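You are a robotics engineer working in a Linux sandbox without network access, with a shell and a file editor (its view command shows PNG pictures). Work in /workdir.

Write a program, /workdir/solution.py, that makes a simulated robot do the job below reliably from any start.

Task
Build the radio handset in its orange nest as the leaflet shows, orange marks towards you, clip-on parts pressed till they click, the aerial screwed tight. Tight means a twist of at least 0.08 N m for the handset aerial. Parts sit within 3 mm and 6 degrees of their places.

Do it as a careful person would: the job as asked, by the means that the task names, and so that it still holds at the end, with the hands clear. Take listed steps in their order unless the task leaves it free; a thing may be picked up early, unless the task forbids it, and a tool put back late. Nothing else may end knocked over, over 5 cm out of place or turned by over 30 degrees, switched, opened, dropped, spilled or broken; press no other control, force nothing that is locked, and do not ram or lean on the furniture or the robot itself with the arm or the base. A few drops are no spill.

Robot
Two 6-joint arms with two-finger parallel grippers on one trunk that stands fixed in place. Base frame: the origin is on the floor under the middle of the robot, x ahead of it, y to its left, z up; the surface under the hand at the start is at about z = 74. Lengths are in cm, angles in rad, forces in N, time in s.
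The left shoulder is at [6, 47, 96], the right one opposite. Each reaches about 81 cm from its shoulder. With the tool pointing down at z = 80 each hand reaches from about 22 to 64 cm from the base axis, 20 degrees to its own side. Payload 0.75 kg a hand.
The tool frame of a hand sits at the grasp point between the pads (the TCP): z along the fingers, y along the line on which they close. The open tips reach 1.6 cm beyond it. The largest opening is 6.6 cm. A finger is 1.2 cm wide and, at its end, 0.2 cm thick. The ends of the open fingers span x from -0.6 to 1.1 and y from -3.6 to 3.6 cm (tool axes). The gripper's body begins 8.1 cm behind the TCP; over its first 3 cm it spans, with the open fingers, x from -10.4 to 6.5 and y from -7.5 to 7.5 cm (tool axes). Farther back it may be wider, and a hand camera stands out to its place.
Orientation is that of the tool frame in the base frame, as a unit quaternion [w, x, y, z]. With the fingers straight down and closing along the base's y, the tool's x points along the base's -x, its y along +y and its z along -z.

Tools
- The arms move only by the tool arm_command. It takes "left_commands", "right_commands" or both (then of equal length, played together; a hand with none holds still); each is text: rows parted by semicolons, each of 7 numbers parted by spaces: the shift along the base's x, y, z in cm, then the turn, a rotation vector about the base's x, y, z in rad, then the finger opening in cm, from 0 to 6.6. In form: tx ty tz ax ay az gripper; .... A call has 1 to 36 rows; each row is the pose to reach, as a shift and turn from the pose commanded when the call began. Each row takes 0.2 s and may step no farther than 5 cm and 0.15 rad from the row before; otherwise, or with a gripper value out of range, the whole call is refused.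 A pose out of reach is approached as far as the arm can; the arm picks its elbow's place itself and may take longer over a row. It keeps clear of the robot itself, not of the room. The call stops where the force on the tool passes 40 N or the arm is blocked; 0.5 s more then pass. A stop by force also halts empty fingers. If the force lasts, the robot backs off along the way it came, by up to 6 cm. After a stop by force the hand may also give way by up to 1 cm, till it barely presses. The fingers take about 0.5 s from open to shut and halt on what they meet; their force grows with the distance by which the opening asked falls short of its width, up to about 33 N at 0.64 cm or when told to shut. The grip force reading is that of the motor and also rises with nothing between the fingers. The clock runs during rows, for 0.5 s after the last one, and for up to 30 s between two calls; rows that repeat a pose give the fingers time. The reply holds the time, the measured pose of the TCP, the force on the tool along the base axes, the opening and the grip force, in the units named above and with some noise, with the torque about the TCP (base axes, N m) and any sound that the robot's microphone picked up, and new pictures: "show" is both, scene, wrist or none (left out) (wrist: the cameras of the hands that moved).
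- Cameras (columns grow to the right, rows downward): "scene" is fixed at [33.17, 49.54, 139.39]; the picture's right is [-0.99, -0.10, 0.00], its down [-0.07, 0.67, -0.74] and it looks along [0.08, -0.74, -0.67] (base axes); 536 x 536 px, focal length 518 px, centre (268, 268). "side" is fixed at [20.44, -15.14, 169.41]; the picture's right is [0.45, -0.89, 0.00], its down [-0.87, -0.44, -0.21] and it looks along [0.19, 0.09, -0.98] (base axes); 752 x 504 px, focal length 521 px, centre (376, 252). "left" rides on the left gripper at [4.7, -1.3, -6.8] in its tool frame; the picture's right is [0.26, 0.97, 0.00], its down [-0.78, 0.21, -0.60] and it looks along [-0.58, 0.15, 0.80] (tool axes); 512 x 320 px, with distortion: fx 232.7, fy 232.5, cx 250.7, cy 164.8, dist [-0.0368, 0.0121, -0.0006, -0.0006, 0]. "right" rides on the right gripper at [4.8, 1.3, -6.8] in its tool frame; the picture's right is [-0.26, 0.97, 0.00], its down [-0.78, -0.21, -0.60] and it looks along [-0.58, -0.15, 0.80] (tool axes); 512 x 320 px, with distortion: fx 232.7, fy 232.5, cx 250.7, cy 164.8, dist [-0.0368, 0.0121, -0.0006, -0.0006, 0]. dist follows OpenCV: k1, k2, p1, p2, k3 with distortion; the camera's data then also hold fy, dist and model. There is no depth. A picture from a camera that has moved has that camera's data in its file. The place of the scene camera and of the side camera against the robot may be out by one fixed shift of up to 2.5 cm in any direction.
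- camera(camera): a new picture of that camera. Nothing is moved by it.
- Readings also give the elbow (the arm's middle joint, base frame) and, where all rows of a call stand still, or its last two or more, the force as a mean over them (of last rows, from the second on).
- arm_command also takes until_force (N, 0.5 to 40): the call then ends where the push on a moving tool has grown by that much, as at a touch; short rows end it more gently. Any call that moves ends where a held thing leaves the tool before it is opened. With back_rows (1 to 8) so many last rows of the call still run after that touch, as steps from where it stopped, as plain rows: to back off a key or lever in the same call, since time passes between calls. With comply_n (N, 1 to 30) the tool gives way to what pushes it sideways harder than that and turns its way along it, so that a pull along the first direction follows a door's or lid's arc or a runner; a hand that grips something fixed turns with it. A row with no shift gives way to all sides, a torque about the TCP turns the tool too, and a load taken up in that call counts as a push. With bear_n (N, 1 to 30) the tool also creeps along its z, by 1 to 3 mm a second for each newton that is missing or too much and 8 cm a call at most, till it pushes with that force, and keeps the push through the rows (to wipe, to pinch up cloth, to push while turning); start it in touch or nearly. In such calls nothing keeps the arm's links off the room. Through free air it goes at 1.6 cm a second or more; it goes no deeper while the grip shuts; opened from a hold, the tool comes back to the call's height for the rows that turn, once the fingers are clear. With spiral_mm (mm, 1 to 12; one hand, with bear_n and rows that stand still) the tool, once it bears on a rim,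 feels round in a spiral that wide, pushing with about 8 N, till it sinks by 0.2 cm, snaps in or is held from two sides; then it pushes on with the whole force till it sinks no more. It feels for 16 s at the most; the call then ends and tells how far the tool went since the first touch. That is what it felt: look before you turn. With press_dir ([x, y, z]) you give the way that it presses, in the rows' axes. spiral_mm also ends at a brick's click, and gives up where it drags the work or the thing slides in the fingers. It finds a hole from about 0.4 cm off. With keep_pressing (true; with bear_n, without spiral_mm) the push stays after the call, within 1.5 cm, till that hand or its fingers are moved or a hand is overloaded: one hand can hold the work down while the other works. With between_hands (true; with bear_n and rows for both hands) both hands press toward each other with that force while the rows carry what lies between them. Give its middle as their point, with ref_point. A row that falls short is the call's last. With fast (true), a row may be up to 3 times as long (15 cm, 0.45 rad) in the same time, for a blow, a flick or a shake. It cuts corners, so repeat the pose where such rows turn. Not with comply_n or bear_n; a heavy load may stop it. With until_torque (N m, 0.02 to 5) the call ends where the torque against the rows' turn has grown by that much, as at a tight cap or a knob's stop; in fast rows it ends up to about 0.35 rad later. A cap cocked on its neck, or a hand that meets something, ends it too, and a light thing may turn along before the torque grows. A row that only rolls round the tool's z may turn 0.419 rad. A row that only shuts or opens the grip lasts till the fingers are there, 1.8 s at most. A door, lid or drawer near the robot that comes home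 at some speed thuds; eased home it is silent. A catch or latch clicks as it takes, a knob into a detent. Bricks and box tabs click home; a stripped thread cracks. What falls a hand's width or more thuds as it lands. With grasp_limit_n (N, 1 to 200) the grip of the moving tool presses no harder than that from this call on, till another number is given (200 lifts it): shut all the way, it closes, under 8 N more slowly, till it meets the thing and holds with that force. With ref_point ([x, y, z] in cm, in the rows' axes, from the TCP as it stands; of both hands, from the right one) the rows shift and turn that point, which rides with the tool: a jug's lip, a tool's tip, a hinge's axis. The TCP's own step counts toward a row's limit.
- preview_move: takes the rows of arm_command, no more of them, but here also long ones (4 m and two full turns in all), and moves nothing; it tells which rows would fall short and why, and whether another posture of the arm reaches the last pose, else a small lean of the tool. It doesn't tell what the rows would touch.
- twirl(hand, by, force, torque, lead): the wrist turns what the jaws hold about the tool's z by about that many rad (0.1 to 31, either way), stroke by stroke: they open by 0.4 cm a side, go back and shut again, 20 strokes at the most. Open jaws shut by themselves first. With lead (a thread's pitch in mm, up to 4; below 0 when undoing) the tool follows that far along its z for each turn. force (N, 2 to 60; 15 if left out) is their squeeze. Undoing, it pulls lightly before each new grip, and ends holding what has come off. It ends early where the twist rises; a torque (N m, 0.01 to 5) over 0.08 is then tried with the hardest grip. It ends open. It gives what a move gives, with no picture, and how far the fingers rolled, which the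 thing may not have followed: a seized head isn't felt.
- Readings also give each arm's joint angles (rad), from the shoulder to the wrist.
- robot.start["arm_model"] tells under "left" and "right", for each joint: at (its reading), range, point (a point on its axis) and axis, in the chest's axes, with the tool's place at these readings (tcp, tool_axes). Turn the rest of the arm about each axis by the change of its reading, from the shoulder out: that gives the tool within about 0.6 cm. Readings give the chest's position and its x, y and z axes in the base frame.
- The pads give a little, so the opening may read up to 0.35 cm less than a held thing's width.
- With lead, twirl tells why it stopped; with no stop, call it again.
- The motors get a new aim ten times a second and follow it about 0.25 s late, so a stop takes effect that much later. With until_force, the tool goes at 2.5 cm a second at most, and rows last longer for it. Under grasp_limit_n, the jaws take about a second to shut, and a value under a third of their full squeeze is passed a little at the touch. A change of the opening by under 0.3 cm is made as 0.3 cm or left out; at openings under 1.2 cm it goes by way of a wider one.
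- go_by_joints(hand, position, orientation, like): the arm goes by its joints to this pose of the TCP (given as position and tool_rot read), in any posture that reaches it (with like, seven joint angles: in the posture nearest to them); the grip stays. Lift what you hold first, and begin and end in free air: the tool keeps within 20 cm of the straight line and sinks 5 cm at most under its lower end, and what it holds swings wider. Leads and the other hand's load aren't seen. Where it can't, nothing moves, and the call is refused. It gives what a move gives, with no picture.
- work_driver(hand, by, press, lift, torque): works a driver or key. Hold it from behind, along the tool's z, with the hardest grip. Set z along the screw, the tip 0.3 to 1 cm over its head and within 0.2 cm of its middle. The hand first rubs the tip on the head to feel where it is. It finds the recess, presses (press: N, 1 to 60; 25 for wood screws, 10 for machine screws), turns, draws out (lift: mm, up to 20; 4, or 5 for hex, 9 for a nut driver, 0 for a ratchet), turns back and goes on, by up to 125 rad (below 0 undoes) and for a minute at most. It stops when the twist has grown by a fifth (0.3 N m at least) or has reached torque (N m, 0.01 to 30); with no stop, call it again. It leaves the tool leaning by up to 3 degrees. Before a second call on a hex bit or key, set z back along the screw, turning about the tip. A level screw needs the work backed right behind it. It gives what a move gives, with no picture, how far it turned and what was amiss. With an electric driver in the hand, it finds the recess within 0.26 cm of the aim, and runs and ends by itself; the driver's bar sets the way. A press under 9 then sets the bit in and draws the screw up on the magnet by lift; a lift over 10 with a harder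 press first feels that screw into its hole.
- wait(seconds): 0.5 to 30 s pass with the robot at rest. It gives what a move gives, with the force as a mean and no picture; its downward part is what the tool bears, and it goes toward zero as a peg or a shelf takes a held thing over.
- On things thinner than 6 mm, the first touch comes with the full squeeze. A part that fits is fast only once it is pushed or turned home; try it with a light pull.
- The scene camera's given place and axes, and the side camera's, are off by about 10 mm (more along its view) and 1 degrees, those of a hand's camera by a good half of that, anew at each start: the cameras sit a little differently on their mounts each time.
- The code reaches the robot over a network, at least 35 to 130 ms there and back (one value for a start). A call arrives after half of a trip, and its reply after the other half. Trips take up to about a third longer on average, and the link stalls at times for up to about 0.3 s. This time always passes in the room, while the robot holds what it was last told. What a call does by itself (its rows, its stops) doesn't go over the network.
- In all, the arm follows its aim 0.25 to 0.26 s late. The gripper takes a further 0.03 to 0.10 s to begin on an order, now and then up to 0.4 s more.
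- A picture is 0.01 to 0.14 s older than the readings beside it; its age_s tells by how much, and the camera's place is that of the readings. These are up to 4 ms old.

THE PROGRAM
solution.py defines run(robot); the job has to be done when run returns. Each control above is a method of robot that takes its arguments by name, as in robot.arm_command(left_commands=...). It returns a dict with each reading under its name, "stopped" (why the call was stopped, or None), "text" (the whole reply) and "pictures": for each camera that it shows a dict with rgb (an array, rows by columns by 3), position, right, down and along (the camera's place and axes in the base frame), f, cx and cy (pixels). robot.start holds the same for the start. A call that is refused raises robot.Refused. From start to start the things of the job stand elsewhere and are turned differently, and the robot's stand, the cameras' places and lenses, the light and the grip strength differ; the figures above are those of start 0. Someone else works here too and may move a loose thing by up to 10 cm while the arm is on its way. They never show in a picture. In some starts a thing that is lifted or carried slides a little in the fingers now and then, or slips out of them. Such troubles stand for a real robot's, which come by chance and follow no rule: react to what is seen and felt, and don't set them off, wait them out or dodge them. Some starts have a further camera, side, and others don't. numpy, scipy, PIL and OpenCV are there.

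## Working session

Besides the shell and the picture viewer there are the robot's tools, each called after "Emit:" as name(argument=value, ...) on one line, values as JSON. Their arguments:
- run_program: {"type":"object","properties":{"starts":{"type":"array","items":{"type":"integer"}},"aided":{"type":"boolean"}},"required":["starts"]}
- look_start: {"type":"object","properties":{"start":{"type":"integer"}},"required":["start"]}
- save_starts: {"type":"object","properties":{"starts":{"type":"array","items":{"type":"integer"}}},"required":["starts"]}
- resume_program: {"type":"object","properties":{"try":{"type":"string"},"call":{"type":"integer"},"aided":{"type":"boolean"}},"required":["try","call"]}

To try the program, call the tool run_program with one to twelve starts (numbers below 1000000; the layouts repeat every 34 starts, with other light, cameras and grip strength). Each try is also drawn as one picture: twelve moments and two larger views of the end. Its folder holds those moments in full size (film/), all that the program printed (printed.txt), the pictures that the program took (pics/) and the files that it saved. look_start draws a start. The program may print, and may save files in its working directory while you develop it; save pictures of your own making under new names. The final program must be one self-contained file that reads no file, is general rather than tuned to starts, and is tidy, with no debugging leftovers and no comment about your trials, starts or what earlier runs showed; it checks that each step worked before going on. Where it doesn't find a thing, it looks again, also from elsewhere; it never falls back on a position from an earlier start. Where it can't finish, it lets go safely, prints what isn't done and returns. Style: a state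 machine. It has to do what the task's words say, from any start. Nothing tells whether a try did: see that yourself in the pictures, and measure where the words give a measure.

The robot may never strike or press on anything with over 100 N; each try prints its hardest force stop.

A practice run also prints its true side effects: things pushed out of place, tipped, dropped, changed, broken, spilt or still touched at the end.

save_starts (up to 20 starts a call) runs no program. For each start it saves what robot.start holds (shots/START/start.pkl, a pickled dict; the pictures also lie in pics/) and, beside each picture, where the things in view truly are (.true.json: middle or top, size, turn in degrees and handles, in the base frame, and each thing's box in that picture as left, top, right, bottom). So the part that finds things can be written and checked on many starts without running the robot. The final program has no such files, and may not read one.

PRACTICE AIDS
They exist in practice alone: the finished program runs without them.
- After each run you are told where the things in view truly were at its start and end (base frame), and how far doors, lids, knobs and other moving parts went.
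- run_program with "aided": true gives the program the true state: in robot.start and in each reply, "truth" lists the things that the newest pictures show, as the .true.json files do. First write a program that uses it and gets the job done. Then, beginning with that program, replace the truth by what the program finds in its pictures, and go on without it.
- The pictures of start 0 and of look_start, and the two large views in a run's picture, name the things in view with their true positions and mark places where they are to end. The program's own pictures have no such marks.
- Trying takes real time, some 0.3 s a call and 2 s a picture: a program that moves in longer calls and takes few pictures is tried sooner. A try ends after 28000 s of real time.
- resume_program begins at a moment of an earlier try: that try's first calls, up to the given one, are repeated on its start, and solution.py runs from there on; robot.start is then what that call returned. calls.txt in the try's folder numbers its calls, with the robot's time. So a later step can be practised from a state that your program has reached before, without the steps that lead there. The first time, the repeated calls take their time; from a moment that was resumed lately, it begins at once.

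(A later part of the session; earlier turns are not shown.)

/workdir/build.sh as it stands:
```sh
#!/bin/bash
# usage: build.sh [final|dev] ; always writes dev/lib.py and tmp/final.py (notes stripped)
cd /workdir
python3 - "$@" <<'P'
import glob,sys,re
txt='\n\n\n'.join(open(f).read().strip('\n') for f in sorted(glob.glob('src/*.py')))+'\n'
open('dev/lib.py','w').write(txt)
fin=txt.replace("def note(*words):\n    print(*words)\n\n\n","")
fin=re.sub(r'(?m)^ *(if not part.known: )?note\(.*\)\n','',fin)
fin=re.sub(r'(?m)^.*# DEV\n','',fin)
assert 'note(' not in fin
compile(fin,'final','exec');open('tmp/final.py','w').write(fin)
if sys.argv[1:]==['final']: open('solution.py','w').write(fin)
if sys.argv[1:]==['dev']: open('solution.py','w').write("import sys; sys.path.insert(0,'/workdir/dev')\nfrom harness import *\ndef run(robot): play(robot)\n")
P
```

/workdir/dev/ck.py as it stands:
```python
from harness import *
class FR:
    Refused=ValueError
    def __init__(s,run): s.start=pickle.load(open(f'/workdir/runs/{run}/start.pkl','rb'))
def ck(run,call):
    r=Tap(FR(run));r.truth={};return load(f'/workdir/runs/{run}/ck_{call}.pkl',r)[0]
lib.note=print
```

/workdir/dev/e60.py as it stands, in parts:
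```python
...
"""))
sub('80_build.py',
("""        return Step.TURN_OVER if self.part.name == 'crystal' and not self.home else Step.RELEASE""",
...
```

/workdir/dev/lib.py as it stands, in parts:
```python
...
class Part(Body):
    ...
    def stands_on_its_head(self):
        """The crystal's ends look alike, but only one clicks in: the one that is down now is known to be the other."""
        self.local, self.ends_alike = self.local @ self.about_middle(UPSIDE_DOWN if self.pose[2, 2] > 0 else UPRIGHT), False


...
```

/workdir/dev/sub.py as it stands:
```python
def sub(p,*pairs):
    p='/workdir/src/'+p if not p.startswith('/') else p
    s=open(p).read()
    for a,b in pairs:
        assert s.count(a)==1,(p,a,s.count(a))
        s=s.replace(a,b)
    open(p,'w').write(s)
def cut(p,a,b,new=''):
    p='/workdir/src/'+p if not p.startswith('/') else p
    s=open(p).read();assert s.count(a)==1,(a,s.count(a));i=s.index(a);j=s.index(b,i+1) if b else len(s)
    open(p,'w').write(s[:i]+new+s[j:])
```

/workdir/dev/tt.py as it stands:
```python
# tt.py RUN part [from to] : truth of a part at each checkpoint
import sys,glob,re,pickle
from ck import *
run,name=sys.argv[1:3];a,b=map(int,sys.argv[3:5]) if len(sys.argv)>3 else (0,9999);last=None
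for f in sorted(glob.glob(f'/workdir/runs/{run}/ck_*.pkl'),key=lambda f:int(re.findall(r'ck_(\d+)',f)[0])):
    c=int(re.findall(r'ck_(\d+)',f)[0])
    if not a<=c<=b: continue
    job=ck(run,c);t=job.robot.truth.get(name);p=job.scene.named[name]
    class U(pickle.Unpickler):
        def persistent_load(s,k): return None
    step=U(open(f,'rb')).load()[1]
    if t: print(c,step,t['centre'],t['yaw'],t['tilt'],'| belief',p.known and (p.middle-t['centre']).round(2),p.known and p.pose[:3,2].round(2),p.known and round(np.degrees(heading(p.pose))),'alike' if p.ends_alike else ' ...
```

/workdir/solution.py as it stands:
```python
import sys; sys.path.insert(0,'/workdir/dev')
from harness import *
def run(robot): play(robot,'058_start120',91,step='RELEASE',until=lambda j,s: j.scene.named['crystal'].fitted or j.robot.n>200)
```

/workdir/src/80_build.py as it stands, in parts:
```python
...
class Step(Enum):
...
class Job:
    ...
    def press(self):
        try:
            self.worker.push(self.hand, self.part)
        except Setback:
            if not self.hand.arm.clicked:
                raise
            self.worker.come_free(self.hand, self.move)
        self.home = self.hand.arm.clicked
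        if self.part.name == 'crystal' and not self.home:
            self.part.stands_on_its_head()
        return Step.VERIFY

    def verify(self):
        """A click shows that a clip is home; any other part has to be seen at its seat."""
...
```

```bash
cd /workdir; grep -v "\[v" runs/060_start120/notes.txt | cut -c1-170; cd dev;  OPENBLAS_NUM_THREADS=1 python3 tt.py 060_start120 crystal
```

```text
== RELEASE crystal call 91 t 330 cpu 3
   see nest:0.95 cover:0.87 board:0.77 case:0.85 yellow cap:0.91 blue stick:0.89 crystal:0.58 | [ 0.01  0.01 -0.   -0.01 -0.02  0.  ]
   seated off [ 0.01  0.01 -0.   -0.01 -0.    0.01]
== PRESS crystal call 94 t 334 cpu 4
   push 0.7 -16.0
   landed [-0.01 -0.03  0.04]
   press 14 [ 0.   -0.04 -0.02] [-4.8 -6.4 12.8] False
   press 21 [ 0.01 -0.05 -0.04] [ 8.3  8.3 21.5] False
   press 27 [ 0.   -0.06 -0.05] [ 2.   1.8 27.8] False
   press 33 [ 0.   -0.07 -0.06] [ 2.4  3.3 34.1] False
   landed [0.11 0.01 0.03]
   press 14 [ 0.12 -0.   -0.02] [ 5.9  5.4 13.1] False
   press 21 [ 0.13 -0.01 -0.04] [-2.3 -3.1 19.8] False
   press 27 [ 0.15 -0.02 -0.05] [ 2.1  2.6 25.7] False
   press 33 [ 0.15 -0.04 -0.06] [ 3.3  4.1 33.3] False
   landed [-0.05  0.11  0.05]
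   press 14 [-0.04  0.09  0.01] [-2.5 -2.  11.2] False
   press 21 [-0.05  0.09 -0.03] [-3.1 -2.6 19.7] False
   press 27 [-0.04  0.09 -0.05] [ 2.8  3.3 26.4] False
   press 33 [-0.03  0.09 -0.06] [ 9.2  8.9 32.6] False
== VERIFY crystal call 111 t 364 cpu 5
>> Setback in VERIFY: the crystal is not home
   truth [47.7, -3.1, 77.7] -90.0 180
== RECOVER crystal call 111 t 364 cpu 5
== LOCATE crystal call 112 t 365 cpu 5
   see board:0.70 nest:0.71 case:0.81 cover:0.82 blue stick:0.75 yellow cap:0.90 crystal:0.54 | [-0.    0.    0.    0.09  0.06  0.07]
   inspect crystal 0.54 0.52 0.11 [-1.22 -1.2   1.21  0.58  0.07  1.19]
   see nest:0.88 board:0.76 case:0.74 cover:0.80 yellow stick:0.76 button:0.67 crystal:0.68 | [ 0.    0.   -0.    0.03  0.02 -0.04]
   inspect crystal 0.68 0.56 0.12 [-1.22 -1.21  1.2   0.58  0.18  1.14]
   see nest:0.90 board:0.73 cover:0.87 case:0.73 aerial:0.91 yellow stick:0.72 yellow cap:0.89 crystal:0.54 | [ 0.01 -0.   -0.01  0.   -0.03 -0.  ]
   inspect crystal 0.54 0.49 0.05 [-1.22 -1.21  1.2   0.62  0.11  1.11]
== PLAN crystal call 115 t 386 cpu 20
   plan crystal [('right', 1.8, 15), ('right', 7.3, 45)]
== PICK crystal call 115 t 386 cpu 28
   see board:0.82 nest:0.98 cover:0.85 case:0.99 crystal:0.89 aerial:0.95 yellow stick:0.66 | [ 0.01  0.01 -0.   -0.19  0.16 -0.14]
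   miss [ 0.06 -0.03 -0.04]
   width 0.69 of 1.4 miss [-0.06  0.14 -0.03] 33.6
   see board:0.82 nest:0.97 cover:0.86 case:0.97 aerial:0.98 crystal:0.80 yellow stick:0.63 | [ 0.   -0.   -0.   -0.06  0.07  0.04]
>> Setback in PICK: the fingers did not close on the crystal
== RECOVER crystal call 121 t 410 cpu 31
== LOCATE crystal call 121 t 410 cpu 31
   see board:0.73 nest:0.88 case:0.79 cover:0.93 yellow cap:0.86 aerial:0.95 yellow stick:0.95 crystal:0.24 | [-0.  0.  0.  0. -0.  0.]
   inspect crystal 0.24 0.65 0.65 [-2.27  0.02 -2.14 -0.6  -0.1   0.32]
   see nest:0.79 board:0.76 case:0.78 cover:0.77 blue stick:0.70 button:0.66 crystal:0.74 | [ 0.   -0.    0.   -0.07 -0.17  0.03]
   inspect crystal 0.74 0.67 0.67 [-2.25  0.04 -2.14 -0.86  0.17  0.58]
== PLAN crystal call 123 t 420 cpu 38
   plan crystal [('right', 2.3, 15), ('right', 7.2, 45)]
== PICK crystal call 123 t 420 cpu 41
   see nest:0.79 board:0.73 case:0.48 blue stick:0.71 crystal:0.61 | [ 0.    0.   -0.   -0.01 -0.01  0.04]
   miss [ 0.04  0.05 -0.03]
   width 1.19 of 1.3 miss [ 0.19 -0.   -0.15] 33.2
   see nest:0.82 board:0.74 case:0.81 blue stick:0.72 | [0. 0. 0. 0. 0. 0.]
== LAY crystal call 129 t 443 cpu 44
   see nest:0.70 case:0.24 | [0. 0. 0. 0. 0. 0.]
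   miss [ 0.11 -0.07  0.1 ]
   see nest:0.63 case:0.64 board:0.43 yellow stick:0.86 crystal:0.43 | [-0.   -0.   -0.    0.07  0.   -0.48]
== LOCATE crystal call 135 t 460 cpu 47
   see nest:0.94 yellow stick:0.88 aerial:0.87 blue cap:0.98 case:0.75 crystal:0.62 | [-0.   -0.01  0.    0.07  0.01  0.72]
   inspect crystal 0.62 0.49 0.49 [ 0.   -0.01 -3.14  0.08  0.13  0.68]
   see nest:0.84 blue cap:0.98 case:0.58 yellow stick:0.78 crystal:0.65 | [ 0.    0.   -0.   -0.16  0.   -0.4 ]
   inspect crystal 0.65 0.51 0.51 [ 0.01 -0.01  3.13 -0.1  -0.02  0.3 ]
== PLAN crystal call 137 t 469 cpu 52
   plan crystal [('right', 7.4, 45)]
== PICK crystal call 137 t 469 cpu 52
   see board:0.63 nest:0.49 yellow stick:0.87 case:0.41 blue cap:0.96 yellow cap:0.71 crystal:0.40 | [ 0.    0.07  0.    0.16 -0.05 -0.62]
   miss [-0.1  -0.09 -0.14]
   width 1.19 of 1.3 miss [-0.15 -0.22 -0.16] 33.4
   see blue cap:0.98 yellow cap:0.97 aerial:0.91 crystal:0.58 | [ 0.01  0.   -0.   -0.   -0.3  -0.14]
== INSERT crystal call 142 t 484 cpu 55
   vantage [-3.   0.   0.1]
   see nest:0.95 board:0.72 case:0.57 blue stick:0.79 cover:0.73 crystal:0.64 | [-0.01  0.    0.   -0.    0.01  0.02]
   see nest:0.83 case:0.97 cover:0.78 board:0.57 blue stick:0.80 yellow cap:0.99 crystal:0.71 | [ 0. -0.  0.  0.  0. -0.]
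   peck [0. 0.] [ 0.13 -0.03  0.3 ] [ 0.01 -0.09 -0.02] [ 0.3 -0.8  8.2] False 1.19
   press 16 [ 0.   -0.1  -0.06] [-0.3 -4.2 15.3] False
   press 22 [-0.02 -0.1  -0.12] [ 4.1  3.9 22.6] False
   press 27 [-0.01 -0.11 -0.13] [ 0.7  0.9 28.3] False
== TURN_OVER crystal call 149 t 504 cpu 60
   see nest:0.75 cover:0.82 board:0.69 case:0.76 blue stick:0.89 yellow cap:0.97 crystal:0.67 | [-0.    0.    0.    0.04 -0.04  0.15]
   see blue cap:0.98 crystal:0.34 | [0. 0. 0. 0. 0. 0.]
   miss [ 0.   -0.2  -0.14]
   see blue cap:0.96 crystal:0.61 | [-0.    0.   -0.02  0.04  0.46 -0.02]
== LOCATE crystal call 155 t 521 cpu 63
   see board:0.80 nest:0.68 case:0.63 blue cap:0.98 yellow cap:0.93 aerial:0.97 crystal:0.64 | [-0.   -0.    0.01  0.02 -0.89  0.  ]
   inspect crystal 0.64 0.73 0.27 [-1.22  1.18 -1.19 -0.79 -0.56  0.96]
   see nest:0.75 case:0.74 board:0.64 blue cap:0.97 yellow stick:0.88 crystal:0.52 | [ 0.    0.   -0.02 -0.17  0.46  0.01]
   inspect crystal 0.52 0.75 0.4 [-1.57 -0.01  0.03 -0.2  -1.07  1.57]
== PLAN crystal call 157 t 530 cpu 69
   plan crystal [('right', 7.8, 45)]
== PICK crystal call 157 t 530 cpu 69
   see nest:0.78 blue cap:0.97 button:0.77 crystal:0.72 | [-0.    0.02 -0.    0.01 -0.01 -0.05]
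   miss [-0.02  0.03 -0.03]
   width 1.19 of 1.3 miss [-0.02  0.03 -0.02] 32.8
   see blue cap:0.95 button:0.75 crystal:0.79 | [ 0.01 -0.    0.   -0.01  0.02  0.07]
== INSERT crystal call 162 t 544 cpu 71
   vantage [0.  0.  0.2]
   see nest:0.95 board:0.59 cover:0.83 blue stick:0.78 yellow cap:0.99 crystal:0.72 case:0.52 | [-0.01 -0.    0.    0.   -0.01  0.03]
   peck [0. 0.] [ 0.06 -0.04  0.34] [-0.03 -0.01  0.11] [3.4 4.5 7.2] False 1.19
   press 16 [-0.03 -0.01  0.08] [-0.2 -0.6 15.6] False
   press 22 [-0.04 -0.02  0.06] [ 2.6  3.1 21.7] False
   press 27 [-0.03 -0.03  0.03] [ 5.2  8.1 26.7] False
== TURN_OVER crystal call 168 t 558 cpu 73
   see nest:0.87 cover:0.83 board:0.57 blue stick:0.83 yellow cap:0.97 case:0.51 crystal:0.71 | [-0.    0.   -0.    0.01  0.02 -0.05]
   see blue cap:0.94 crystal:0.81 | [ 0.02  0.   -0.    0.01  0.03 -0.03]
   miss [-0.06 -0.06 -0.07]
   see nest:0.70 blue cap:0.98 crystal:0.64 | [-0.   -0.02 -0.   -0.11 -0.02 -0.12]
== LOCATE crystal call 174 t 573 cpu 77
   see blue cap:0.98 crystal:0.72 | [ 0.    0.02 -0.   -0.03 -0.01  0.18]
   inspect crystal 0.72 0.62 0.62 [ 0.02  1.6   0.01 -0.69  0.11  0.86]
   see nest:0.88 blue cap:0.98 aerial:0.87 crystal:0.58 | [ 0.    0.01  0.   -0.   -0.    0.02]
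   inspect crystal 0.58 0.69 0.69 [ 0.01 -1.56 -0.    0.8  -0.04  0.98]
== PLAN crystal call 176 t 582 cpu 81
   plan crystal [('right', 7.6, 45)]
== PICK crystal call 176 t 582 cpu 81
   see nest:0.81 board:0.72 case:0.73 aerial:0.88 blue cap:0.98 yellow stick:0.86 crystal:0.64 battery:0.19 | [-0.    0.02  0.    0.05 -0.02  0.02]
   miss [-0.08  0.02 -0.05]
   width 1.19 of 1.3 miss [-0.07  0.01 -0.08] 33.0
   see nest:0.79 case:0.61 board:0.73 blue cap:0.94 aerial:0.96 cover:0.88 battery:0.54 yellow cap:0.84 crystal:0.83 | [ 0.02 -0.   -0.    0.01 -0.06 -0.01]
== INSERT crystal call 182 t 601 cpu 85
   vantage [0.  0.  0.2]
   see nest:0.95 board:0.58 cover:0.77 blue stick:0.79 yellow cap:0.98 crystal:0.71 case:0.59 | [-0.   -0.   -0.    0.   -0.01  0.06]
   peck [0. 0.] [ 0.02 -0.05  0.16] [ 0.01 -0.05  0.12] [2.1 4.  9.3] False 1.19
   HEARD snap
   press 16 [ 0.   -0.07 -0.02] [ 0.3  0.6 14.2] True
== RELEASE crystal call 186 t 616 cpu 88
   see nest:0.96 cover:0.81 case:0.88 board:0.53 blue stick:0.93 yellow cap:0.97 crystal:0.50 | [ 0.    0.   -0.    0.03 -0.01 -0.01]
   seated off [ 0.    0.   -0.    0.03 -0.01 -0.01]
== VERIFY crystal call 189 t 620 cpu 89
>> The crystal is fitted.
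   truth [47.8, -3.1, 77.7] -90.0 0
91 RELEASE [47.7, -3.0, 77.7] -91.0 180 | belief [ 0.46 -0.34 -0.19] [-0.02  0.01 -1.  ] -91 alike
94 PRESS [47.8, -2.9, 77.7] -90.0 180 | belief [ 0.33 -0.34  0.02] [ 0.01 -0.01 -1.  ] -90 alike
111 RECOVER [47.7, -3.1, 77.7] -90.0 180 | belief [ 0.43 -0.14  0.02] [ 0.01 -0.01 -1.  ] -90 
112 LOCATE [47.7, -3.1, 77.7] -90.0 180 | belief [ 0.43 -0.14  0.02] [ 0.01 -0.01 -1.  ] -90 
115 PICK [47.7, -3.1, 77.7] -90.0 180 | belief [ 0.69 -0.42 -0.01] [ 1.    0.02 -0.04] -89 
121 LOCATE [47.8, -3.0, 77.7] -90.0 180 | belief [ 0.5  -0.27 -0.25] [ 1.    0.02 -0.03] -89 
123 PICK [47.8, -3.0, 77.7] -90.0 180 | belief [ 0.5  -0.23 -0.  ] [ 1.    0.02 -0.03] -89 
129 LAY [47.9, -3.0, 79.1] -88.0 178 | belief [ 0.42 -0.24 -0.04] [ 1.    0.03 -0.03] -88 
135 LOCATE [36.0, -13.1, 74.7] 30.0 180 | belief [ 0.39 -0.66 -0.15] [-0.5   0.87 -0.  ] 30 
137 PICK [36.0, -13.1, 74.7] 30.0 180 | belief [ 0.15 -0.44 -0.17] [-0.5   0.86 -0.  ] 30 
142 INSERT [36.0, -13.2, 76.2] 27.0 179 | belief [ 0.59 -0.99  0.13] [-0.44  0.9   0.01] 26 
149 TURN_OVER [47.8, -3.1, 78.4] -91.0 91 | belief [ 0.29 -0.3  -0.74] [ 0.   -0.01  1.  ] -91 
155 LOCATE [35.7, -13.3, 74.4] 76.0 90 | belief [ 0.76 -0.27  0.47] [ 0.  0. -1.] 76 
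157 PICK [35.7, -13.3, 74.4] 76.0 90 | belief [ 0.31 -0.25  0.14] [ 0.97 -0.26  0.  ] 75 
162 INSERT [35.8, -13.2, 75.8] 77.0 90 | belief [ 0.21 -0.27  0.09] [ 0.97 -0.24  0.01] -104 
168 TURN_OVER [47.7, -3.1, 77.7] 91.0 179 | belief [ 0.37 -0.23  0.11] [ 0.01 -0.01  1.  ] -91 
174 LOCATE [35.6, -13.0, 74.4] 60.0 90 | belief [ 0.51 -0.31  0.13] [-0.85  0.52  0.  ] -121 
176 PICK [35.6, -13.0, 74.4] 60.0 90 | belief [ 0.35 -0.19  0.11] [-0.87  0.5   0.  ] -120 
182 INSERT [35.6, -13.2, 75.9] 62.0 89 | belief [ 0.25 -0.18  0.12] [-0.87  0.49  0.02] 61 
186 RELEASE [47.8, -3.1, 77.7] -90.0 0 | belief [ 0.29 -0.28  0.06] [ 0. -0.  1.] -91 
189 CHOOSE [47.8, -3.1, 77.7] -90.0 0 | belief [ 0.28 -0.23  0.07] [-0. -0.  1.] -91 
```

```bash
cd /workdir/dev; cat > e61.py <<'E'
from sub import *
sub('80_build.py',
("""            self.part.stands_on_its_head()
        return Step.VERIFY""","""            self.part.stands_on_its_head()
            self.part.sure = True
            return Step.CHOOSE
        return Step.VERIFY"""))
E
python3 e61.py; cd ..; ./build.sh dev; cp -r src tmp/src_061; cat dev/lay.py | head -20
```

```text
from truth import *
ab={'handset case':'case','nine-volt battery':'bat','circuit board':'brd','radio crystal':'xtl','green power button':'btn','blue stick unit':'bst','yellow stick unit':'yst','handset cover':'cov','handset aerial':'aer','red lamp lens':'len','blue thumb cap':'bcp','yellow thumb cap':'ycp','handset leaflet':'leaf'}
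if __name__=='__main__':
  for s in range(34):
    T=truth(s)
    print(s,' '.join('%s %d,%d,%d'%(a,*T[n]['centre'][:2],T[n]['yaw']) if a in('case','cov','brd','leaf') else '%s %d,%d'%(a,*T[n]['centre'][:2]) for n,a in ab.items() if n in T))
```

Emit:
run_program(starts=[133,134,135,139,146,159], aided=true)

```text
start 133: the program ran to its end; ended at 1037 s after 360 calls; force stops 0; side effects: none; picture: runs/061_start133/film.png
truly, at the start (base frame, cm): handset case middle [33.5, 2.2, 74.8], turned -68.0 degrees; nine-volt battery middle [41.5, -19.4, 74.8], turned -52.0 degrees; circuit board middle [56.7, 14.0, 74.8], turned -136.0 degrees; radio crystal middle [29.8, -19.0, 74.4], turned -101.0 degrees; green power button middle [42.7, 22.5, 74.6], turned 143.0 degrees; blue stick unit middle [43.8, 17.1, 75.3], turned 63.0 degrees; yellow stick unit middle [30.6, -10.9, 75.3], turned -22.0 degrees; handset cover middle [58.5, -5.4, 76.0], turned 72.0 degrees; handset aerial middle [62.2, -21.3, 78.5], turned -75.0 degrees; red lamp lens middle [30.7, 23.1, 74.7], turned 156.0 degrees; blue thumb cap middle [35.6, -16.7, 74.7], turned 50.0 degrees; yellow thumb cap middle [60.6, -26.1, 74.7], turned 27.0 degrees; new white gear middle [40.2, 35.5, 75.1], turned -90.0 degrees; green gear middle [47.2, 45.9, 76.2], turned -90.0 degrees; red thumb nut middle [47.2, 52.0, 80.3], turned -90.0 degrees; orange gear middle [47.2, 49.2, 75.9], turned -90.0 degrees
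truly, at the end (base frame, cm): handset case middle [46.6, -2.9, 75.4], turned -90.0 degrees; nine-volt battery middle [46.7, -3.2, 75.8], turned -90.0 degrees; circuit board middle [46.6, -2.9, 76.6], turned -90.0 degrees; radio crystal middle [47.7, -2.9, 77.7], turned 89.0 degrees; green power button middle [45.3, -4.0, 78.3], turned 160.0 degrees; blue stick unit middle [46.6, 1.3, 78.6], turned 180.0 degrees; yellow stick unit middle [46.6, -7.1, 78.6], turned -90.0 degrees; handset cover middle [46.6, -2.9, 77.8], turned -90.0 degrees; handset aerial middle [48.1, -2.9, 83.5], turned -43.0 degrees; red lamp lens middle [45.2, -1.6, 79.7], turned -91.0 degrees; blue thumb cap middle [46.6, 1.3, 80.3], turned -97.0 degrees; yellow thumb cap middle [46.6, -7.1, 80.3], turned 106.0 degrees; red thumb nut middle [47.2, 52.0, 80.3], turned -90.0 degrees; clear bridge middle [47.2, 52.0, 79.1], turned -90.0 degrees; new white gear middle [40.2, 35.5, 75.1], turned -90.0 degrees; green gear middle [47.2, 45.9, 76.2], turned -90.0 degrees
The handset is built.

start 134: the program ran to its end; ended at 1018 s after 340 calls; force stops 0; side effects: none; picture: runs/061_start134/film.png
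truly, at the start (base frame, cm): handset case middle [32.8, -13.3, 74.8], turned 72.0 degrees; nine-volt battery middle [37.0, -36.1, 74.8], turned 12.0 degrees; circuit board middle [57.0, -9.6, 74.8], turned 76.0 degrees; radio crystal middle [57.4, -18.8, 74.4], turned 116.0 degrees; green power button middle [29.4, 3.9, 74.6], turned 113.0 degrees; blue stick unit middle [51.4, -29.4, 75.3], turned -162.0 degrees; yellow stick unit middle [35.4, -29.0, 75.3], turned 50.0 degrees; handset cover middle [63.7, -37.5, 76.0], turned 10.0 degrees; handset aerial middle [59.4, -29.7, 78.5], turned -92.0 degrees; red lamp lens middle [43.9, 5.7, 74.7], turned -132.0 degrees; blue thumb cap middle [38.1, 1.6, 74.7], turned -157.0 degrees; yellow thumb cap middle [40.5, -7.7, 74.7], turned 106.0 degrees; new white gear middle [40.2, 25.5, 75.1], turned -90.0 degrees
truly, at the end (base frame, cm): handset case middle [46.6, -13.1, 75.4], turned -90.0 degrees; nine-volt battery middle [46.6, -13.2, 75.8], turned -90.0 degrees; circuit board middle [46.6, -13.1, 76.6], turned -90.0 degrees; radio crystal middle [47.7, -13.1, 77.7], turned 90.0 degrees; green power button middle [45.3, -14.2, 78.3], turned 132.0 degrees; blue stick unit middle [46.6, -8.9, 78.6], turned 180.0 degrees; yellow stick unit middle [46.6, -17.3, 78.6], turned -90.0 degrees; handset cover middle [46.6, -13.1, 77.8], turned -90.0 degrees; handset aerial middle [48.1, -13.1, 83.5], turned -36.0 degrees; red lamp lens middle [45.2, -11.8, 79.7], turned 167.0 degrees; blue thumb cap middle [46.6, -8.9, 80.3], turned 96.0 degrees; yellow thumb cap middle [46.6, -17.3, 80.3], turned 164.0 degrees; red thumb nut middle [47.2, 42.0, 80.3], turned -90.0 degrees; clear bridge middle [47.2, 42.0, 79.1], turned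 -90.0 degrees; blue gear middle [47.2, 42.0, 76.8], turned -90.0 degrees; stripped brown gear middle [47.2, 45.4, 76.3], turned -90.0 degrees
The handset is built.

start 135: the program ran to its end; ended at 1127 s after 378 calls; force stops 0; side effects: none; picture: runs/061_start135/film.png
truly, at the start (base frame, cm): handset case middle [31.4, -9.6, 74.8], turned -80.0 degrees; nine-volt battery middle [35.2, -25.3, 74.8], turned -5.0 degrees; circuit board middle [55.3, 12.0, 74.8], turned 119.0 degrees; radio crystal middle [51.1, -25.0, 74.4], turned 136.0 degrees; green power button middle [33.7, 1.1, 74.6], turned 16.0 degrees; blue stick unit middle [28.0, 6.2, 75.3], turned -11.0 degrees; yellow stick unit middle [58.3, -26.7, 75.3], turned 117.0 degrees; handset cover middle [50.4, -11.9, 76.0], turned -96.0 degrees; handset aerial middle [57.8, -11.6, 78.5], turned -105.0 degrees; red lamp lens middle [31.2, 12.5, 74.7], turned -173.0 degrees; blue thumb cap middle [39.7, 6.6, 74.7], turned 90.0 degrees; yellow thumb cap middle [27.5, -20.9, 74.7], turned -58.0 degrees; new white gear middle [35.2, 30.5, 75.1], turned -90.0 degrees
truly, at the end (base frame, cm): handset case middle [41.6, -8.1, 75.4], turned -90.0 degrees; nine-volt battery middle [41.7, -8.1, 75.8], turned -90.0 degrees; circuit board middle [41.6, -8.1, 76.6], turned -90.0 degrees; radio crystal middle [42.7, -8.1, 77.7], turned -91.0 degrees; green power button middle [40.3, -9.2, 78.3], turned 173.0 degrees; blue stick unit middle [41.6, -3.9, 78.6], turned -180.0 degrees; yellow stick unit middle [41.7, -12.3, 78.6], turned -90.0 degrees; handset cover middle [41.6, -8.1, 77.8], turned -90.0 degrees; handset aerial middle [43.1, -8.1, 83.5], turned -70.0 degrees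; red lamp lens middle [40.2, -6.8, 79.7], turned 29.0 degrees; blue thumb cap middle [41.6, -3.9, 80.3], turned 107.0 degrees; yellow thumb cap middle [41.7, -12.3, 80.3], turned 150.0 degrees; red thumb nut middle [42.2, 47.0, 80.3], turned -90.0 degrees; clear bridge middle [42.2, 47.0, 79.1], turned -90.0 degrees; blue gear middle [42.2, 47.0, 76.8], turned -90.0 degrees; green gear middle [42.2, 40.9, 76.2], turned -90.0 degrees
The handset is built.

start 139: the program ran to its end; ended at 1050 s after 361 calls; force stops 0; side effects: none; picture: runs/061_start139/film.png
truly, at the start (base frame, cm): handset case middle [39.7, 2.6, 74.8], turned 30.0 degrees; nine-volt battery middle [42.4, 14.7, 74.8], turned -24.0 degrees; circuit board middle [56.5, 25.3, 74.8], turned 177.0 degrees; radio crystal middle [39.9, -12.0, 74.4], turned 89.0 degrees; green power button middle [44.6, 32.0, 74.6], turned 8.0 degrees; blue stick unit middle [46.0, -6.9, 75.3], turned 28.0 degrees; yellow stick unit middle [44.6, -13.0, 75.3], turned -149.0 degrees; handset cover middle [63.8, 1.1, 76.0], turned -79.0 degrees; handset aerial middle [55.8, -12.4, 78.5], turned -81.0 degrees; red lamp lens middle [49.4, 19.3, 74.7], turned -117.0 degrees; blue thumb cap middle [34.9, -11.9, 74.7], turned -19.0 degrees; yellow thumb cap middle [44.3, -18.9, 74.7], turned -111.0 degrees; new white gear middle [45.2, 45.5, 75.1], turned -90.0 degrees
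truly, at the end (base frame, cm): handset case middle [51.6, 7.0, 75.4], turned -90.0 degrees; nine-volt battery middle [51.6, 6.9, 75.8], turned -90.0 degrees; circuit board middle [51.6, 7.0, 76.6], turned -90.0 degrees; radio crystal middle [52.7, 7.0, 77.7], turned 89.0 degrees; green power button middle [50.3, 5.9, 78.3], turned -161.0 degrees; blue stick unit middle [51.7, 11.2, 78.6], turned 90.0 degrees; yellow stick unit middle [51.6, 2.8, 78.6], turned -90.0 degrees; handset cover middle [51.6, 7.0, 77.8], turned -90.0 degrees; handset aerial middle [53.1, 7.0, 83.5], turned -6.0 degrees; red lamp lens middle [50.3, 8.3, 79.7], turned -118.0 degrees; blue thumb cap middle [51.7, 11.2, 80.3], turned -36.0 degrees; yellow thumb cap middle [51.6, 2.8, 80.3], turned 10.0 degrees; new white gear middle [45.2, 45.5, 75.1], turned -90.0 degrees; green cell middle [48.5, -56.2, 76.1], turned -50.0 degrees; red thumb nut middle [52.2, 62.0, 80.3], turned -90.0 degrees; green gear middle [52.2, 55.9, 76.2], turned -90.0 degrees
The handset is built.

start 146: the program ran to its end; ended at 1161 s after 359 calls; force stops 0; side effects: none; picture: runs/061_start146/film.png
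truly, at the start (base frame, cm): handset case middle [59.8, 24.8, 74.8], turned 105.0 degrees; nine-volt battery middle [64.0, -3.5, 74.8], turned 112.0 degrees; circuit board middle [40.8, 23.1, 74.8], turned -6.0 degrees; radio crystal middle [38.0, -21.6, 74.4], turned 50.0 degrees; green power button middle [62.8, 3.9, 74.6], turned -30.0 degrees; blue stick unit middle [41.5, -28.0, 75.3], turned 125.0 degrees; yellow stick unit middle [45.5, -20.6, 75.3], turned -93.0 degrees; handset cover middle [55.1, -21.5, 76.0], turned 85.0 degrees; handset aerial middle [61.2, -13.9, 78.5], turned -92.0 degrees; red lamp lens middle [36.8, 6.0, 74.7], turned -150.0 degrees; blue thumb cap middle [59.2, -2.7, 74.7], turned -156.0 degrees; yellow thumb cap middle [41.5, -10.4, 74.7], turned 7.0 degrees; new white gear middle [45.2, 35.5, 75.1], turned -90.0 degrees
truly, at the end (base frame, cm): handset case middle [51.6, -3.0, 75.4], turned -90.0 degrees; nine-volt battery middle [51.7, -3.3, 75.8], turned -90.0 degrees; circuit board middle [51.6, -3.0, 76.6], turned -90.0 degrees; radio crystal middle [52.7, -3.0, 77.7], turned 90.0 degrees; green power button middle [50.3, -4.1, 78.3], turned 112.0 degrees; blue stick unit middle [51.7, 1.2, 78.6], turned 180.0 degrees; yellow stick unit middle [51.6, -7.2, 78.6], turned 180.0 degrees; handset cover middle [51.6, -3.0, 77.8], turned -90.0 degrees; handset aerial middle [53.1, -3.0, 83.5], turned -24.0 degrees; red lamp lens middle [50.3, -1.7, 79.7], turned -28.0 degrees; blue thumb cap middle [51.7, 1.2, 80.3], turned -168.0 degrees; yellow thumb cap middle [51.6, -7.2, 80.3], turned 6.0 degrees; new white gear middle [45.2, 35.5, 75.1], turned -90.0 degrees; red thumb nut middle [52.2, 52.0, 80.3], turned -90.0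 degrees; clear bridge middle [52.2, 52.0, 79.1], turned -90.0 degrees; green gear middle [52.2, 45.9, 76.2], turned -90.0 degrees
The handset is built.

start 159: the program ran to its end; ended at 1194 s after 381 calls; force stops 0; side effects: none; picture: runs/061_start159/film.png
truly, at the start (base frame, cm): handset case middle [40.2, 27.9, 74.8], turned -171.0 degrees; nine-volt battery middle [53.7, -21.8, 74.8], turned 100.0 degrees; circuit board middle [58.0, 25.2, 74.8], turned -100.0 degrees; radio crystal middle [37.5, -13.9, 74.4], turned -149.0 degrees; green power button middle [42.8, 2.5, 74.6], turned 173.0 degrees; blue stick unit middle [43.5, -9.3, 75.3], turned -108.0 degrees; yellow stick unit middle [36.4, -23.1, 75.3], turned -90.0 degrees; handset cover middle [62.0, -1.1, 76.0], turned -91.0 degrees; handset aerial middle [49.2, -13.7, 78.5], turned -91.0 degrees; red lamp lens middle [38.8, 0.2, 74.7], turned -63.0 degrees; blue thumb cap middle [61.8, 10.6, 74.7], turned 62.0 degrees; yellow thumb cap middle [46.2, 10.1, 74.7], turned -90.0 degrees; new white gear middle [45.2, 40.5, 75.1], turned -90.0 degrees
truly, at the end (base frame, cm): handset case middle [51.8, 2.1, 75.4], turned -90.0 degrees; nine-volt battery middle [51.8, 2.1, 75.8], turned -90.0 degrees; circuit board middle [51.8, 2.1, 76.6], turned -90.0 degrees; radio crystal middle [52.9, 2.1, 77.7], turned 89.0 degrees; green power button middle [50.5, 1.0, 78.3], turned 92.0 degrees; blue stick unit middle [51.8, 6.3, 78.6], turned 90.0 degrees; yellow stick unit middle [51.8, -2.1, 78.6], turned -91.0 degrees; handset cover middle [51.8, 2.1, 77.8], turned -90.0 degrees; handset aerial middle [53.3, 2.1, 83.5], turned -178.0 degrees; red lamp lens middle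 [50.4, 3.4, 79.7], turned -48.0 degrees; blue thumb cap middle [51.8, 6.3, 80.3], turned 91.0 degrees; yellow thumb cap middle [51.8, -2.1, 80.3], turned -103.0 degrees; new white gear middle [45.2, 40.5, 75.1], turned -90.0 degrees; red thumb nut middle [52.2, 57.0, 80.3], turned -90.0 degrees; clear bridge middle [52.2, 57.0, 79.1], turned -90.0 degrees; green gear middle [52.2, 50.9, 76.2], turned -90.0 degrees
Setback in PICK: the board is not where it was
The handset is built.
```

```bash
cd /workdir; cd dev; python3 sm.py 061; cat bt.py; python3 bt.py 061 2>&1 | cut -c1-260
```

```text
061_start133 t 1026 cpu 261 ca:1/1 ba:1/1 bo:2/4 cr:3/2T bu:2/1 blst:1/2 yest:1/1 co:2/1 ae:2/2@19.8 le:1/1 blca:1/1 yeca:1/1
     c358 The handset is built.
061_start134 t 1009 cpu 270 ca:1/1 ba:1/1 bo:1/3 cr:3/3T bu:1/1 blst:2/1 yest:1/3P co:1/1 ae:2/1@19.8 le:1/2 blca:1/1 yeca:1/1
     c339 The handset is built.
061_start135 t 1118 cpu 297 ca:1/1 ba:1/1 bo:2/10 cr:3/15TT bu:1/1 blst:1/1 yest:2/1 co:1/1 ae:2/1@20.3 le:1/2 blca:1/1 yeca:1/1
     c376 The handset is built.
061_start139 t 1040 cpu 262 ca:1/1 ba:1/1 bo:1/1 cr:3/3T yest:1/1P bu:1/2 blst:2/1 co:2/1 ae:2/1@20.0 le:1/1 blca:1/1 yeca:1/1
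     c359 The handset is built.
061_start146 t 1153 cpu 340 ca:2/1 ae:3/1@19.7 ba:2/1 blca:2/1 bo:1/1 cr:2/2 bu:2/1 blst:1/1 yest:1/1 co:1/1 le:1/1 yeca:1/1
     c357 The handset is built.
061_start159 t 1186 cpu 344 ca:1/1 ba:2/1 bo:3/1 cr:3/4TT bu:1/1 blst:2/1 yest:3/1 co:2/1 blca:1/1 ae:2/1@19.7 le:1/1 yeca:1/1
     c59 PICK: the board is not where it was
     c379 The handset is built.
import sys,glob,re,pickle
from ck import *
for run in sys.argv[1:]:
    print(run);last=None
    for f in sorted(glob.glob(f'/workdir/runs/{run}/ck_*.pkl'),key=lambda f:int(re.findall(r'ck_(\d+)',f)[0])):
        class U(pickle.Unpickler):
            def persistent_load(s,k): return None
        job,step,tr=U(open(f,'rb')).load()
        if 'battery' in tr and 'case' in tr:
            cur=(tuple(tr['case']['centre']),tr['case']['yaw'],tuple(tr['battery']['centre']),tr['battery']['yaw'],tr['battery']['tilt'])
            if cur!=last: print('  ',re.findall(r'ck_(\d+)',f)[0],step,job.part and job.part.name,cur)
            last=cur
061
```

```bash
cd /workdir/dev; OPENBLAS_NUM_THREADS=1 python3 bt.py 061_start133 061_start146 2>&1 | cut -c1-200; head -3 ../runs/061_start133/bat.txt
```

```text
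061_start133
   0 SURVEY None ((33.5, 2.2, 74.8), -68.0, (41.5, -19.4, 74.8), -52.0, 0)
   28 INSERT case ((33.5, 2.3, 76.3), -68.0, (41.5, -19.4, 74.8), -52.0, 0)
   32 RELEASE case ((46.6, -3.1, 75.4), -90.0, (41.5, -19.4, 74.8), -52.0, 0)
   35 LOCATE battery ((46.7, -3.0, 75.4), -90.0, (41.5, -19.4, 74.8), -52.0, 0)
   41 INSERT battery ((46.7, -3.0, 75.4), -90.0, (41.4, -19.5, 76.2), -52.0, 0)
   45 RELEASE battery ((46.6, -2.9, 75.4), -90.0, (46.6, -2.9, 75.9), -90.0, 1)
   48 LOCATE board ((46.6, -2.9, 75.4), -90.0, (46.6, -2.9, 75.8), -90.0, 0)
   81 RELEASE board ((46.6, -3.0, 75.4), -90.0, (46.6, -3.0, 75.8), -90.0, 0)
   84 LOCATE crystal ((46.7, -3.0, 75.4), -90.0, (46.7, -3.0, 75.8), -90.0, 0)
   103 TURN_OVER crystal ((46.6, -3.0, 75.4), -90.0, (46.6, -3.0, 75.8), -90.0, 0)
   109 LOCATE crystal ((46.6, -3.1, 75.4), -90.0, (46.6, -3.0, 75.8), -90.0, 0)
   126 LOCATE button ((46.7, -3.1, 75.4), -90.0, (46.6, -3.1, 75.8), -90.0, 0)
   148 RELEASE button ((46.6, -2.9, 75.4), -90.0, (46.6, -2.9, 75.8), -90.0, 0)
   169 RELEASE blue stick ((46.6, -2.9, 75.4), -90.0, (46.7, -2.9, 75.8), -90.0, 0)
   184 RELEASE yellow stick ((46.7, -3.1, 75.4), -90.0, (46.7, -3.2, 75.8), -90.0, 0)
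   187 LOCATE cover ((46.6, -3.1, 75.4), -90.0, (46.7, -3.2, 75.8), -90.0, 0)
   229 RELEASE aerial ((46.6, -3.1, 75.5), -90.0, (46.6, -3.2, 75.9), -90.0, 1)
   232 LOCATE aerial ((46.6, -3.1, 75.4), -90.0, (46.6, -3.2, 75.8), -90.0, 0)
   237 SCREW aerial ((46.7, -3.0, 75.4), -90.0, (46.7, -3.2, 75.9), -90.0, 0)
   307 RELEASE aerial ((46.7, -3.0, 75.4), -89.0, (46.7, -3.2, 75.9), -89.0, 0)
   311 LOCATE lens ((46.7, -3.0, 75.4), -90.0, (46.7, -3.2, 75.8), -90.0, 0)
   337 RELEASE blue cap ((46.6, -3.1, 75.4), -90.0, (46.6, -3.3, 75.8), -90.0, 0)
   341 PICK yellow cap ((46.8, -3.1, 75.4), -90.0, (46.8, -3.3, 75.8), -90.0, 0)
   353 RELEASE yellow cap ((46.7, -3.1, 75.4), -90.0, (46.7, -3.3, 75.8), -90.0, 0)
   358 FINISH yellow cap ((46.6, -2.9, 75.4), -90.0, (46.7, -3.2, 75.8), -90.0, 0)
061_start146
   0 SURVEY None ((59.8, 24.8, 74.8), 105.0, (64.0, -3.5, 74.8), 112.0, 0)
   40 LAY battery ((59.8, 24.8, 74.8), 105.0, (64.2, -3.3, 76.1), 119.0, 1)
   45 LOCATE blue cap ((59.8, 24.8, 74.8), 105.0, (35.8, -9.7, 74.8), 71.0, 0)
   63 LAY case ((59.9, 24.8, 76.0), 105.0, (35.8, -9.7, 74.8), 71.0, 0)
   68 PICK case ((42.8, 8.9, 74.8), -105.0, (35.8, -9.7, 74.8), 71.0, 0)
   74 INSERT case ((42.8, 8.9, 75.9), -105.0, (35.8, -9.7, 74.8), 71.0, 0)
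   78 RELEASE case ((51.7, -3.0, 75.4), -90.0, (35.8, -9.7, 74.8), 71.0, 0)
   86 INSERT battery ((51.7, -3.0, 75.4), -90.0, (35.7, -9.9, 76.2), 71.0, 0)
   90 RELEASE battery ((51.6, -2.9, 75.4), -90.0, (51.6, -2.9, 75.9), -90.0, 1)
   93 LOCATE board ((51.6, -2.9, 75.4), -90.0, (51.7, -2.9, 75.8), -90.0, 0)
   139 RELEASE crystal ((51.7, -2.9, 75.4), -90.0, (51.8, -2.9, 75.8), -90.0, 0)
   142 LOCATE aerial ((51.7, -3.0, 75.4), -90.0, (51.7, -3.0, 75.8), -90.0, 0)
   166 RELEASE button ((51.6, -2.9, 75.4), -90.0, (51.7, -2.9, 75.8), -90.0, 0)
   185 LOCATE yellow stick ((51.6, -3.0, 75.4), -90.0, (51.6, -3.2, 75.8), -90.0, 0)
   198 RELEASE yellow stick ((51.6, -3.0, 75.4), -90.0, (51.7, -3.3, 75.8), -89.0, 0)
   215 RELEASE cover ((51.6, -3.0, 75.4), -90.0, (51.6, -3.3, 75.8), -89.0, 0)
   228 RELEASE aerial ((51.7, -3.0, 75.4), -90.0, (51.6, -3.3, 75.8), -90.0, 0)
   237 SCREW aerial ((51.7, -3.0, 75.4), -90.0, (51.7, -3.3, 75.8), -90.0, 0)
   308 RELEASE aerial ((51.7, -3.0, 75.4), -89.0, (51.7, -3.3, 75.9), -90.0, 0)
   312 LOCATE lens ((51.7, -3.0, 75.4), -90.0, (51.7, -3.3, 75.8), -90.0, 0)
   325 RELEASE lens ((51.6, -2.9, 75.4), -90.0, (51.7, -3.2, 75.8), -90.0, 0)
   353 RELEASE yellow cap ((51.6, -3.0, 75.4), -90.0, (51.7, -3.3, 75.8), -90.0, 0)
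1 2.2 go_b (33.5, 2.2, 74.8, -68.0, 0) (41.5, -19.4, 74.8, -52.0, 0)
2 3.0 go_b (33.5, 2.2, 74.8, -68.0, 0) (41.5, -19.4, 74.8, -52.0, 0)
3 5.5 arm_ (33.5, 2.2, 74.8, -68.0, 0) (41.5, -19.4, 74.8, -52.0, 0)
```

```bash
cd /workdir; for s in 133 146; do echo $s; grep "^== \|slid" runs/061_start$s/notes.txt | awk '{printf "%s; ", $0}' | sed 's/ cpu [0-9]*//g; s/== //g; s/ t [0-9]*//g; s/call //g' | cut -c1-2500; echo; done; ls runs/061_start133 | head -20
```

```text
133
SURVEY  0; LOCATE case 21; PLAN case 22; PICK case 22; INSERT case 28; RELEASE case 32; VERIFY case 35; LOCATE battery 35; PLAN battery 36; PICK battery 36; INSERT battery 41;    slid [-0.08  0.36  0.07] [ -6.6 -12.2   7.3]; RELEASE battery 45; VERIFY battery 48; LOCATE board 48; PLAN board 50; PICK board 50; LAY board 57; PLAN board 62; PICK board 62; INSERT board 68; RELEASE board 81; VERIFY board 84; LOCATE crystal 84; PLAN crystal 86; PICK crystal 86; PLAN crystal 92; PICK crystal 92; INSERT crystal 97; TURN_OVER crystal 103; LOCATE crystal 109; PLAN crystal 111; PICK crystal 111; INSERT crystal 118; RELEASE crystal 123; VERIFY crystal 126; LOCATE button 126; PLAN button 128; PICK button 128; LAY button 133; PLAN button 138; PICK button 138; INSERT button 143; RELEASE button 148; VERIFY button 151; LOCATE blue stick 151; PLAN blue stick 152; PICK blue stick 152; INSERT blue stick 158; RELEASE blue stick 169; VERIFY blue stick 172; LOCATE yellow stick 172; PLAN yellow stick 173; PICK yellow stick 173; INSERT yellow stick 179; RELEASE yellow stick 184; VERIFY yellow stick 187; LOCATE cover 187; PLAN cover 188; PICK cover 188; LAY cover 193; PLAN cover 199; PICK cover 199; INSERT cover 204; RELEASE cover 213; VERIFY cover 216; LOCATE aerial 216; PLAN aerial 217; PICK aerial 217; INSERT aerial 223; RELEASE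 aerial 229; LOCATE aerial 232; PLAN aerial 233; PICK aerial 233; SCREW aerial 237; RELEASE aerial 307; VERIFY aerial 311; LOCATE lens 311; PLAN lens 313; PICK lens 313; INSERT lens 318; RELEASE lens 322; VERIFY lens 325; LOCATE blue cap 325; PLAN blue cap 326; PICK blue cap 326; INSERT blue cap 332; RELEASE blue cap 337; VERIFY blue cap 340; LOCATE yellow cap 340; PLAN yellow cap 341; PICK yellow cap 341; INSERT yellow cap 347; RELEASE yellow cap 353; VERIFY yellow cap 356; REVIEW yellow cap 356; FINISH yellow cap 358; 

146
SURVEY  0; LOCATE case 21; PLAN case 22; LOCATE aerial 22; PLAN case 24; PICK aerial 24; LAY aerial 29; PLAN case 34; LOCATE battery 34; PLAN case 35; PICK battery 35; LAY battery 40; PLAN case 45; LOCATE blue cap 45; PLAN case 46; PICK blue cap 46; LAY blue cap 52; PLAN case 57; PICK case 57; LAY case 63; PLAN case 68; PICK case 68; INSERT case 74; RELEASE case 78; VERIFY case 81; PLAN battery 81; PICK battery 81; INSERT battery 86;    slid [0.04 0.26 0.11] [ -8.7 -13.7   9. ]; RELEASE battery 90; VERIFY battery 93; LOCATE board 93; PLAN board 95; PICK board 95; INSERT board 100; RELEASE board 106; VERIFY board 109; LOCATE crystal 109; PLAN crystal 112; PICK crystal 112; LAY crystal 118; LOCATE crystal 123; LOCATE aerial 125; PLAN crystal 126; PICK crystal 126; INSERT crystal 133; RELEASE crystal 139; VERIFY crystal 142; LOCATE aerial 142; LOCATE button 143; PLAN button 146; PICK button 146; LAY button 152; PLAN button 157; PICK button 157; INSERT button 162; RELEASE button 166; VERIFY button 169; LOCATE blue stick 169; PLAN blue stick 171; PICK blue stick 171; INSERT blue stick 176; RELEASE blue stick 182; VERIFY blue stick 185; LOCATE yellow stick 185; PLAN yellow stick 186; PICK yellow stick 186; INSERT yellow stick 191; RELEASE yellow stick 198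; VERIFY yellow stick 201; LOCATE cover 201; PLAN cover 202; PICK cover 202; INSERT cover 208; RELEASE cover 215; VERIFY cover 218; PLAN aerial 218; PICK aerial 218; INSERT aerial 224; RELEASE aerial 228; LOCATE aerial 231; PLAN aerial 232; PICK aerial 232; SCREW aerial 237; RELEASE aerial 308; VERIFY aerial 312; LOCATE lens 312; PLAN lens 313; PICK lens 313; INSERT lens 319; RELEASE lens 325; VERIFY lens 328; PLAN blue cap 328; PICK blue cap 328; INSERT blue cap 334; RELEASE blue cap 339; VERIFY blue cap 342; LOCATE yellow cap 342; PLAN yellow cap 343; PICK yellow cap 343; INSERT yellow cap 349; RELEASE yellow cap 353; VERIFY yellow cap 356; REVIEW yellow cap 356; FINISH yellow cap 357; 

bat.txt
calls.txt
ck_0.pkl
ck_103.pkl
ck_109.pkl
ck_111.pkl
ck_118.pkl
ck_123.pkl
ck_126.pkl
ck_128.pkl
ck_133.pkl
ck_138.pkl
ck_143.pkl
ck_148.pkl
ck_151.pkl
ck_152.pkl
ck_158.pkl
ck_169.pkl
ck_172.pkl
ck_173.pkl
```

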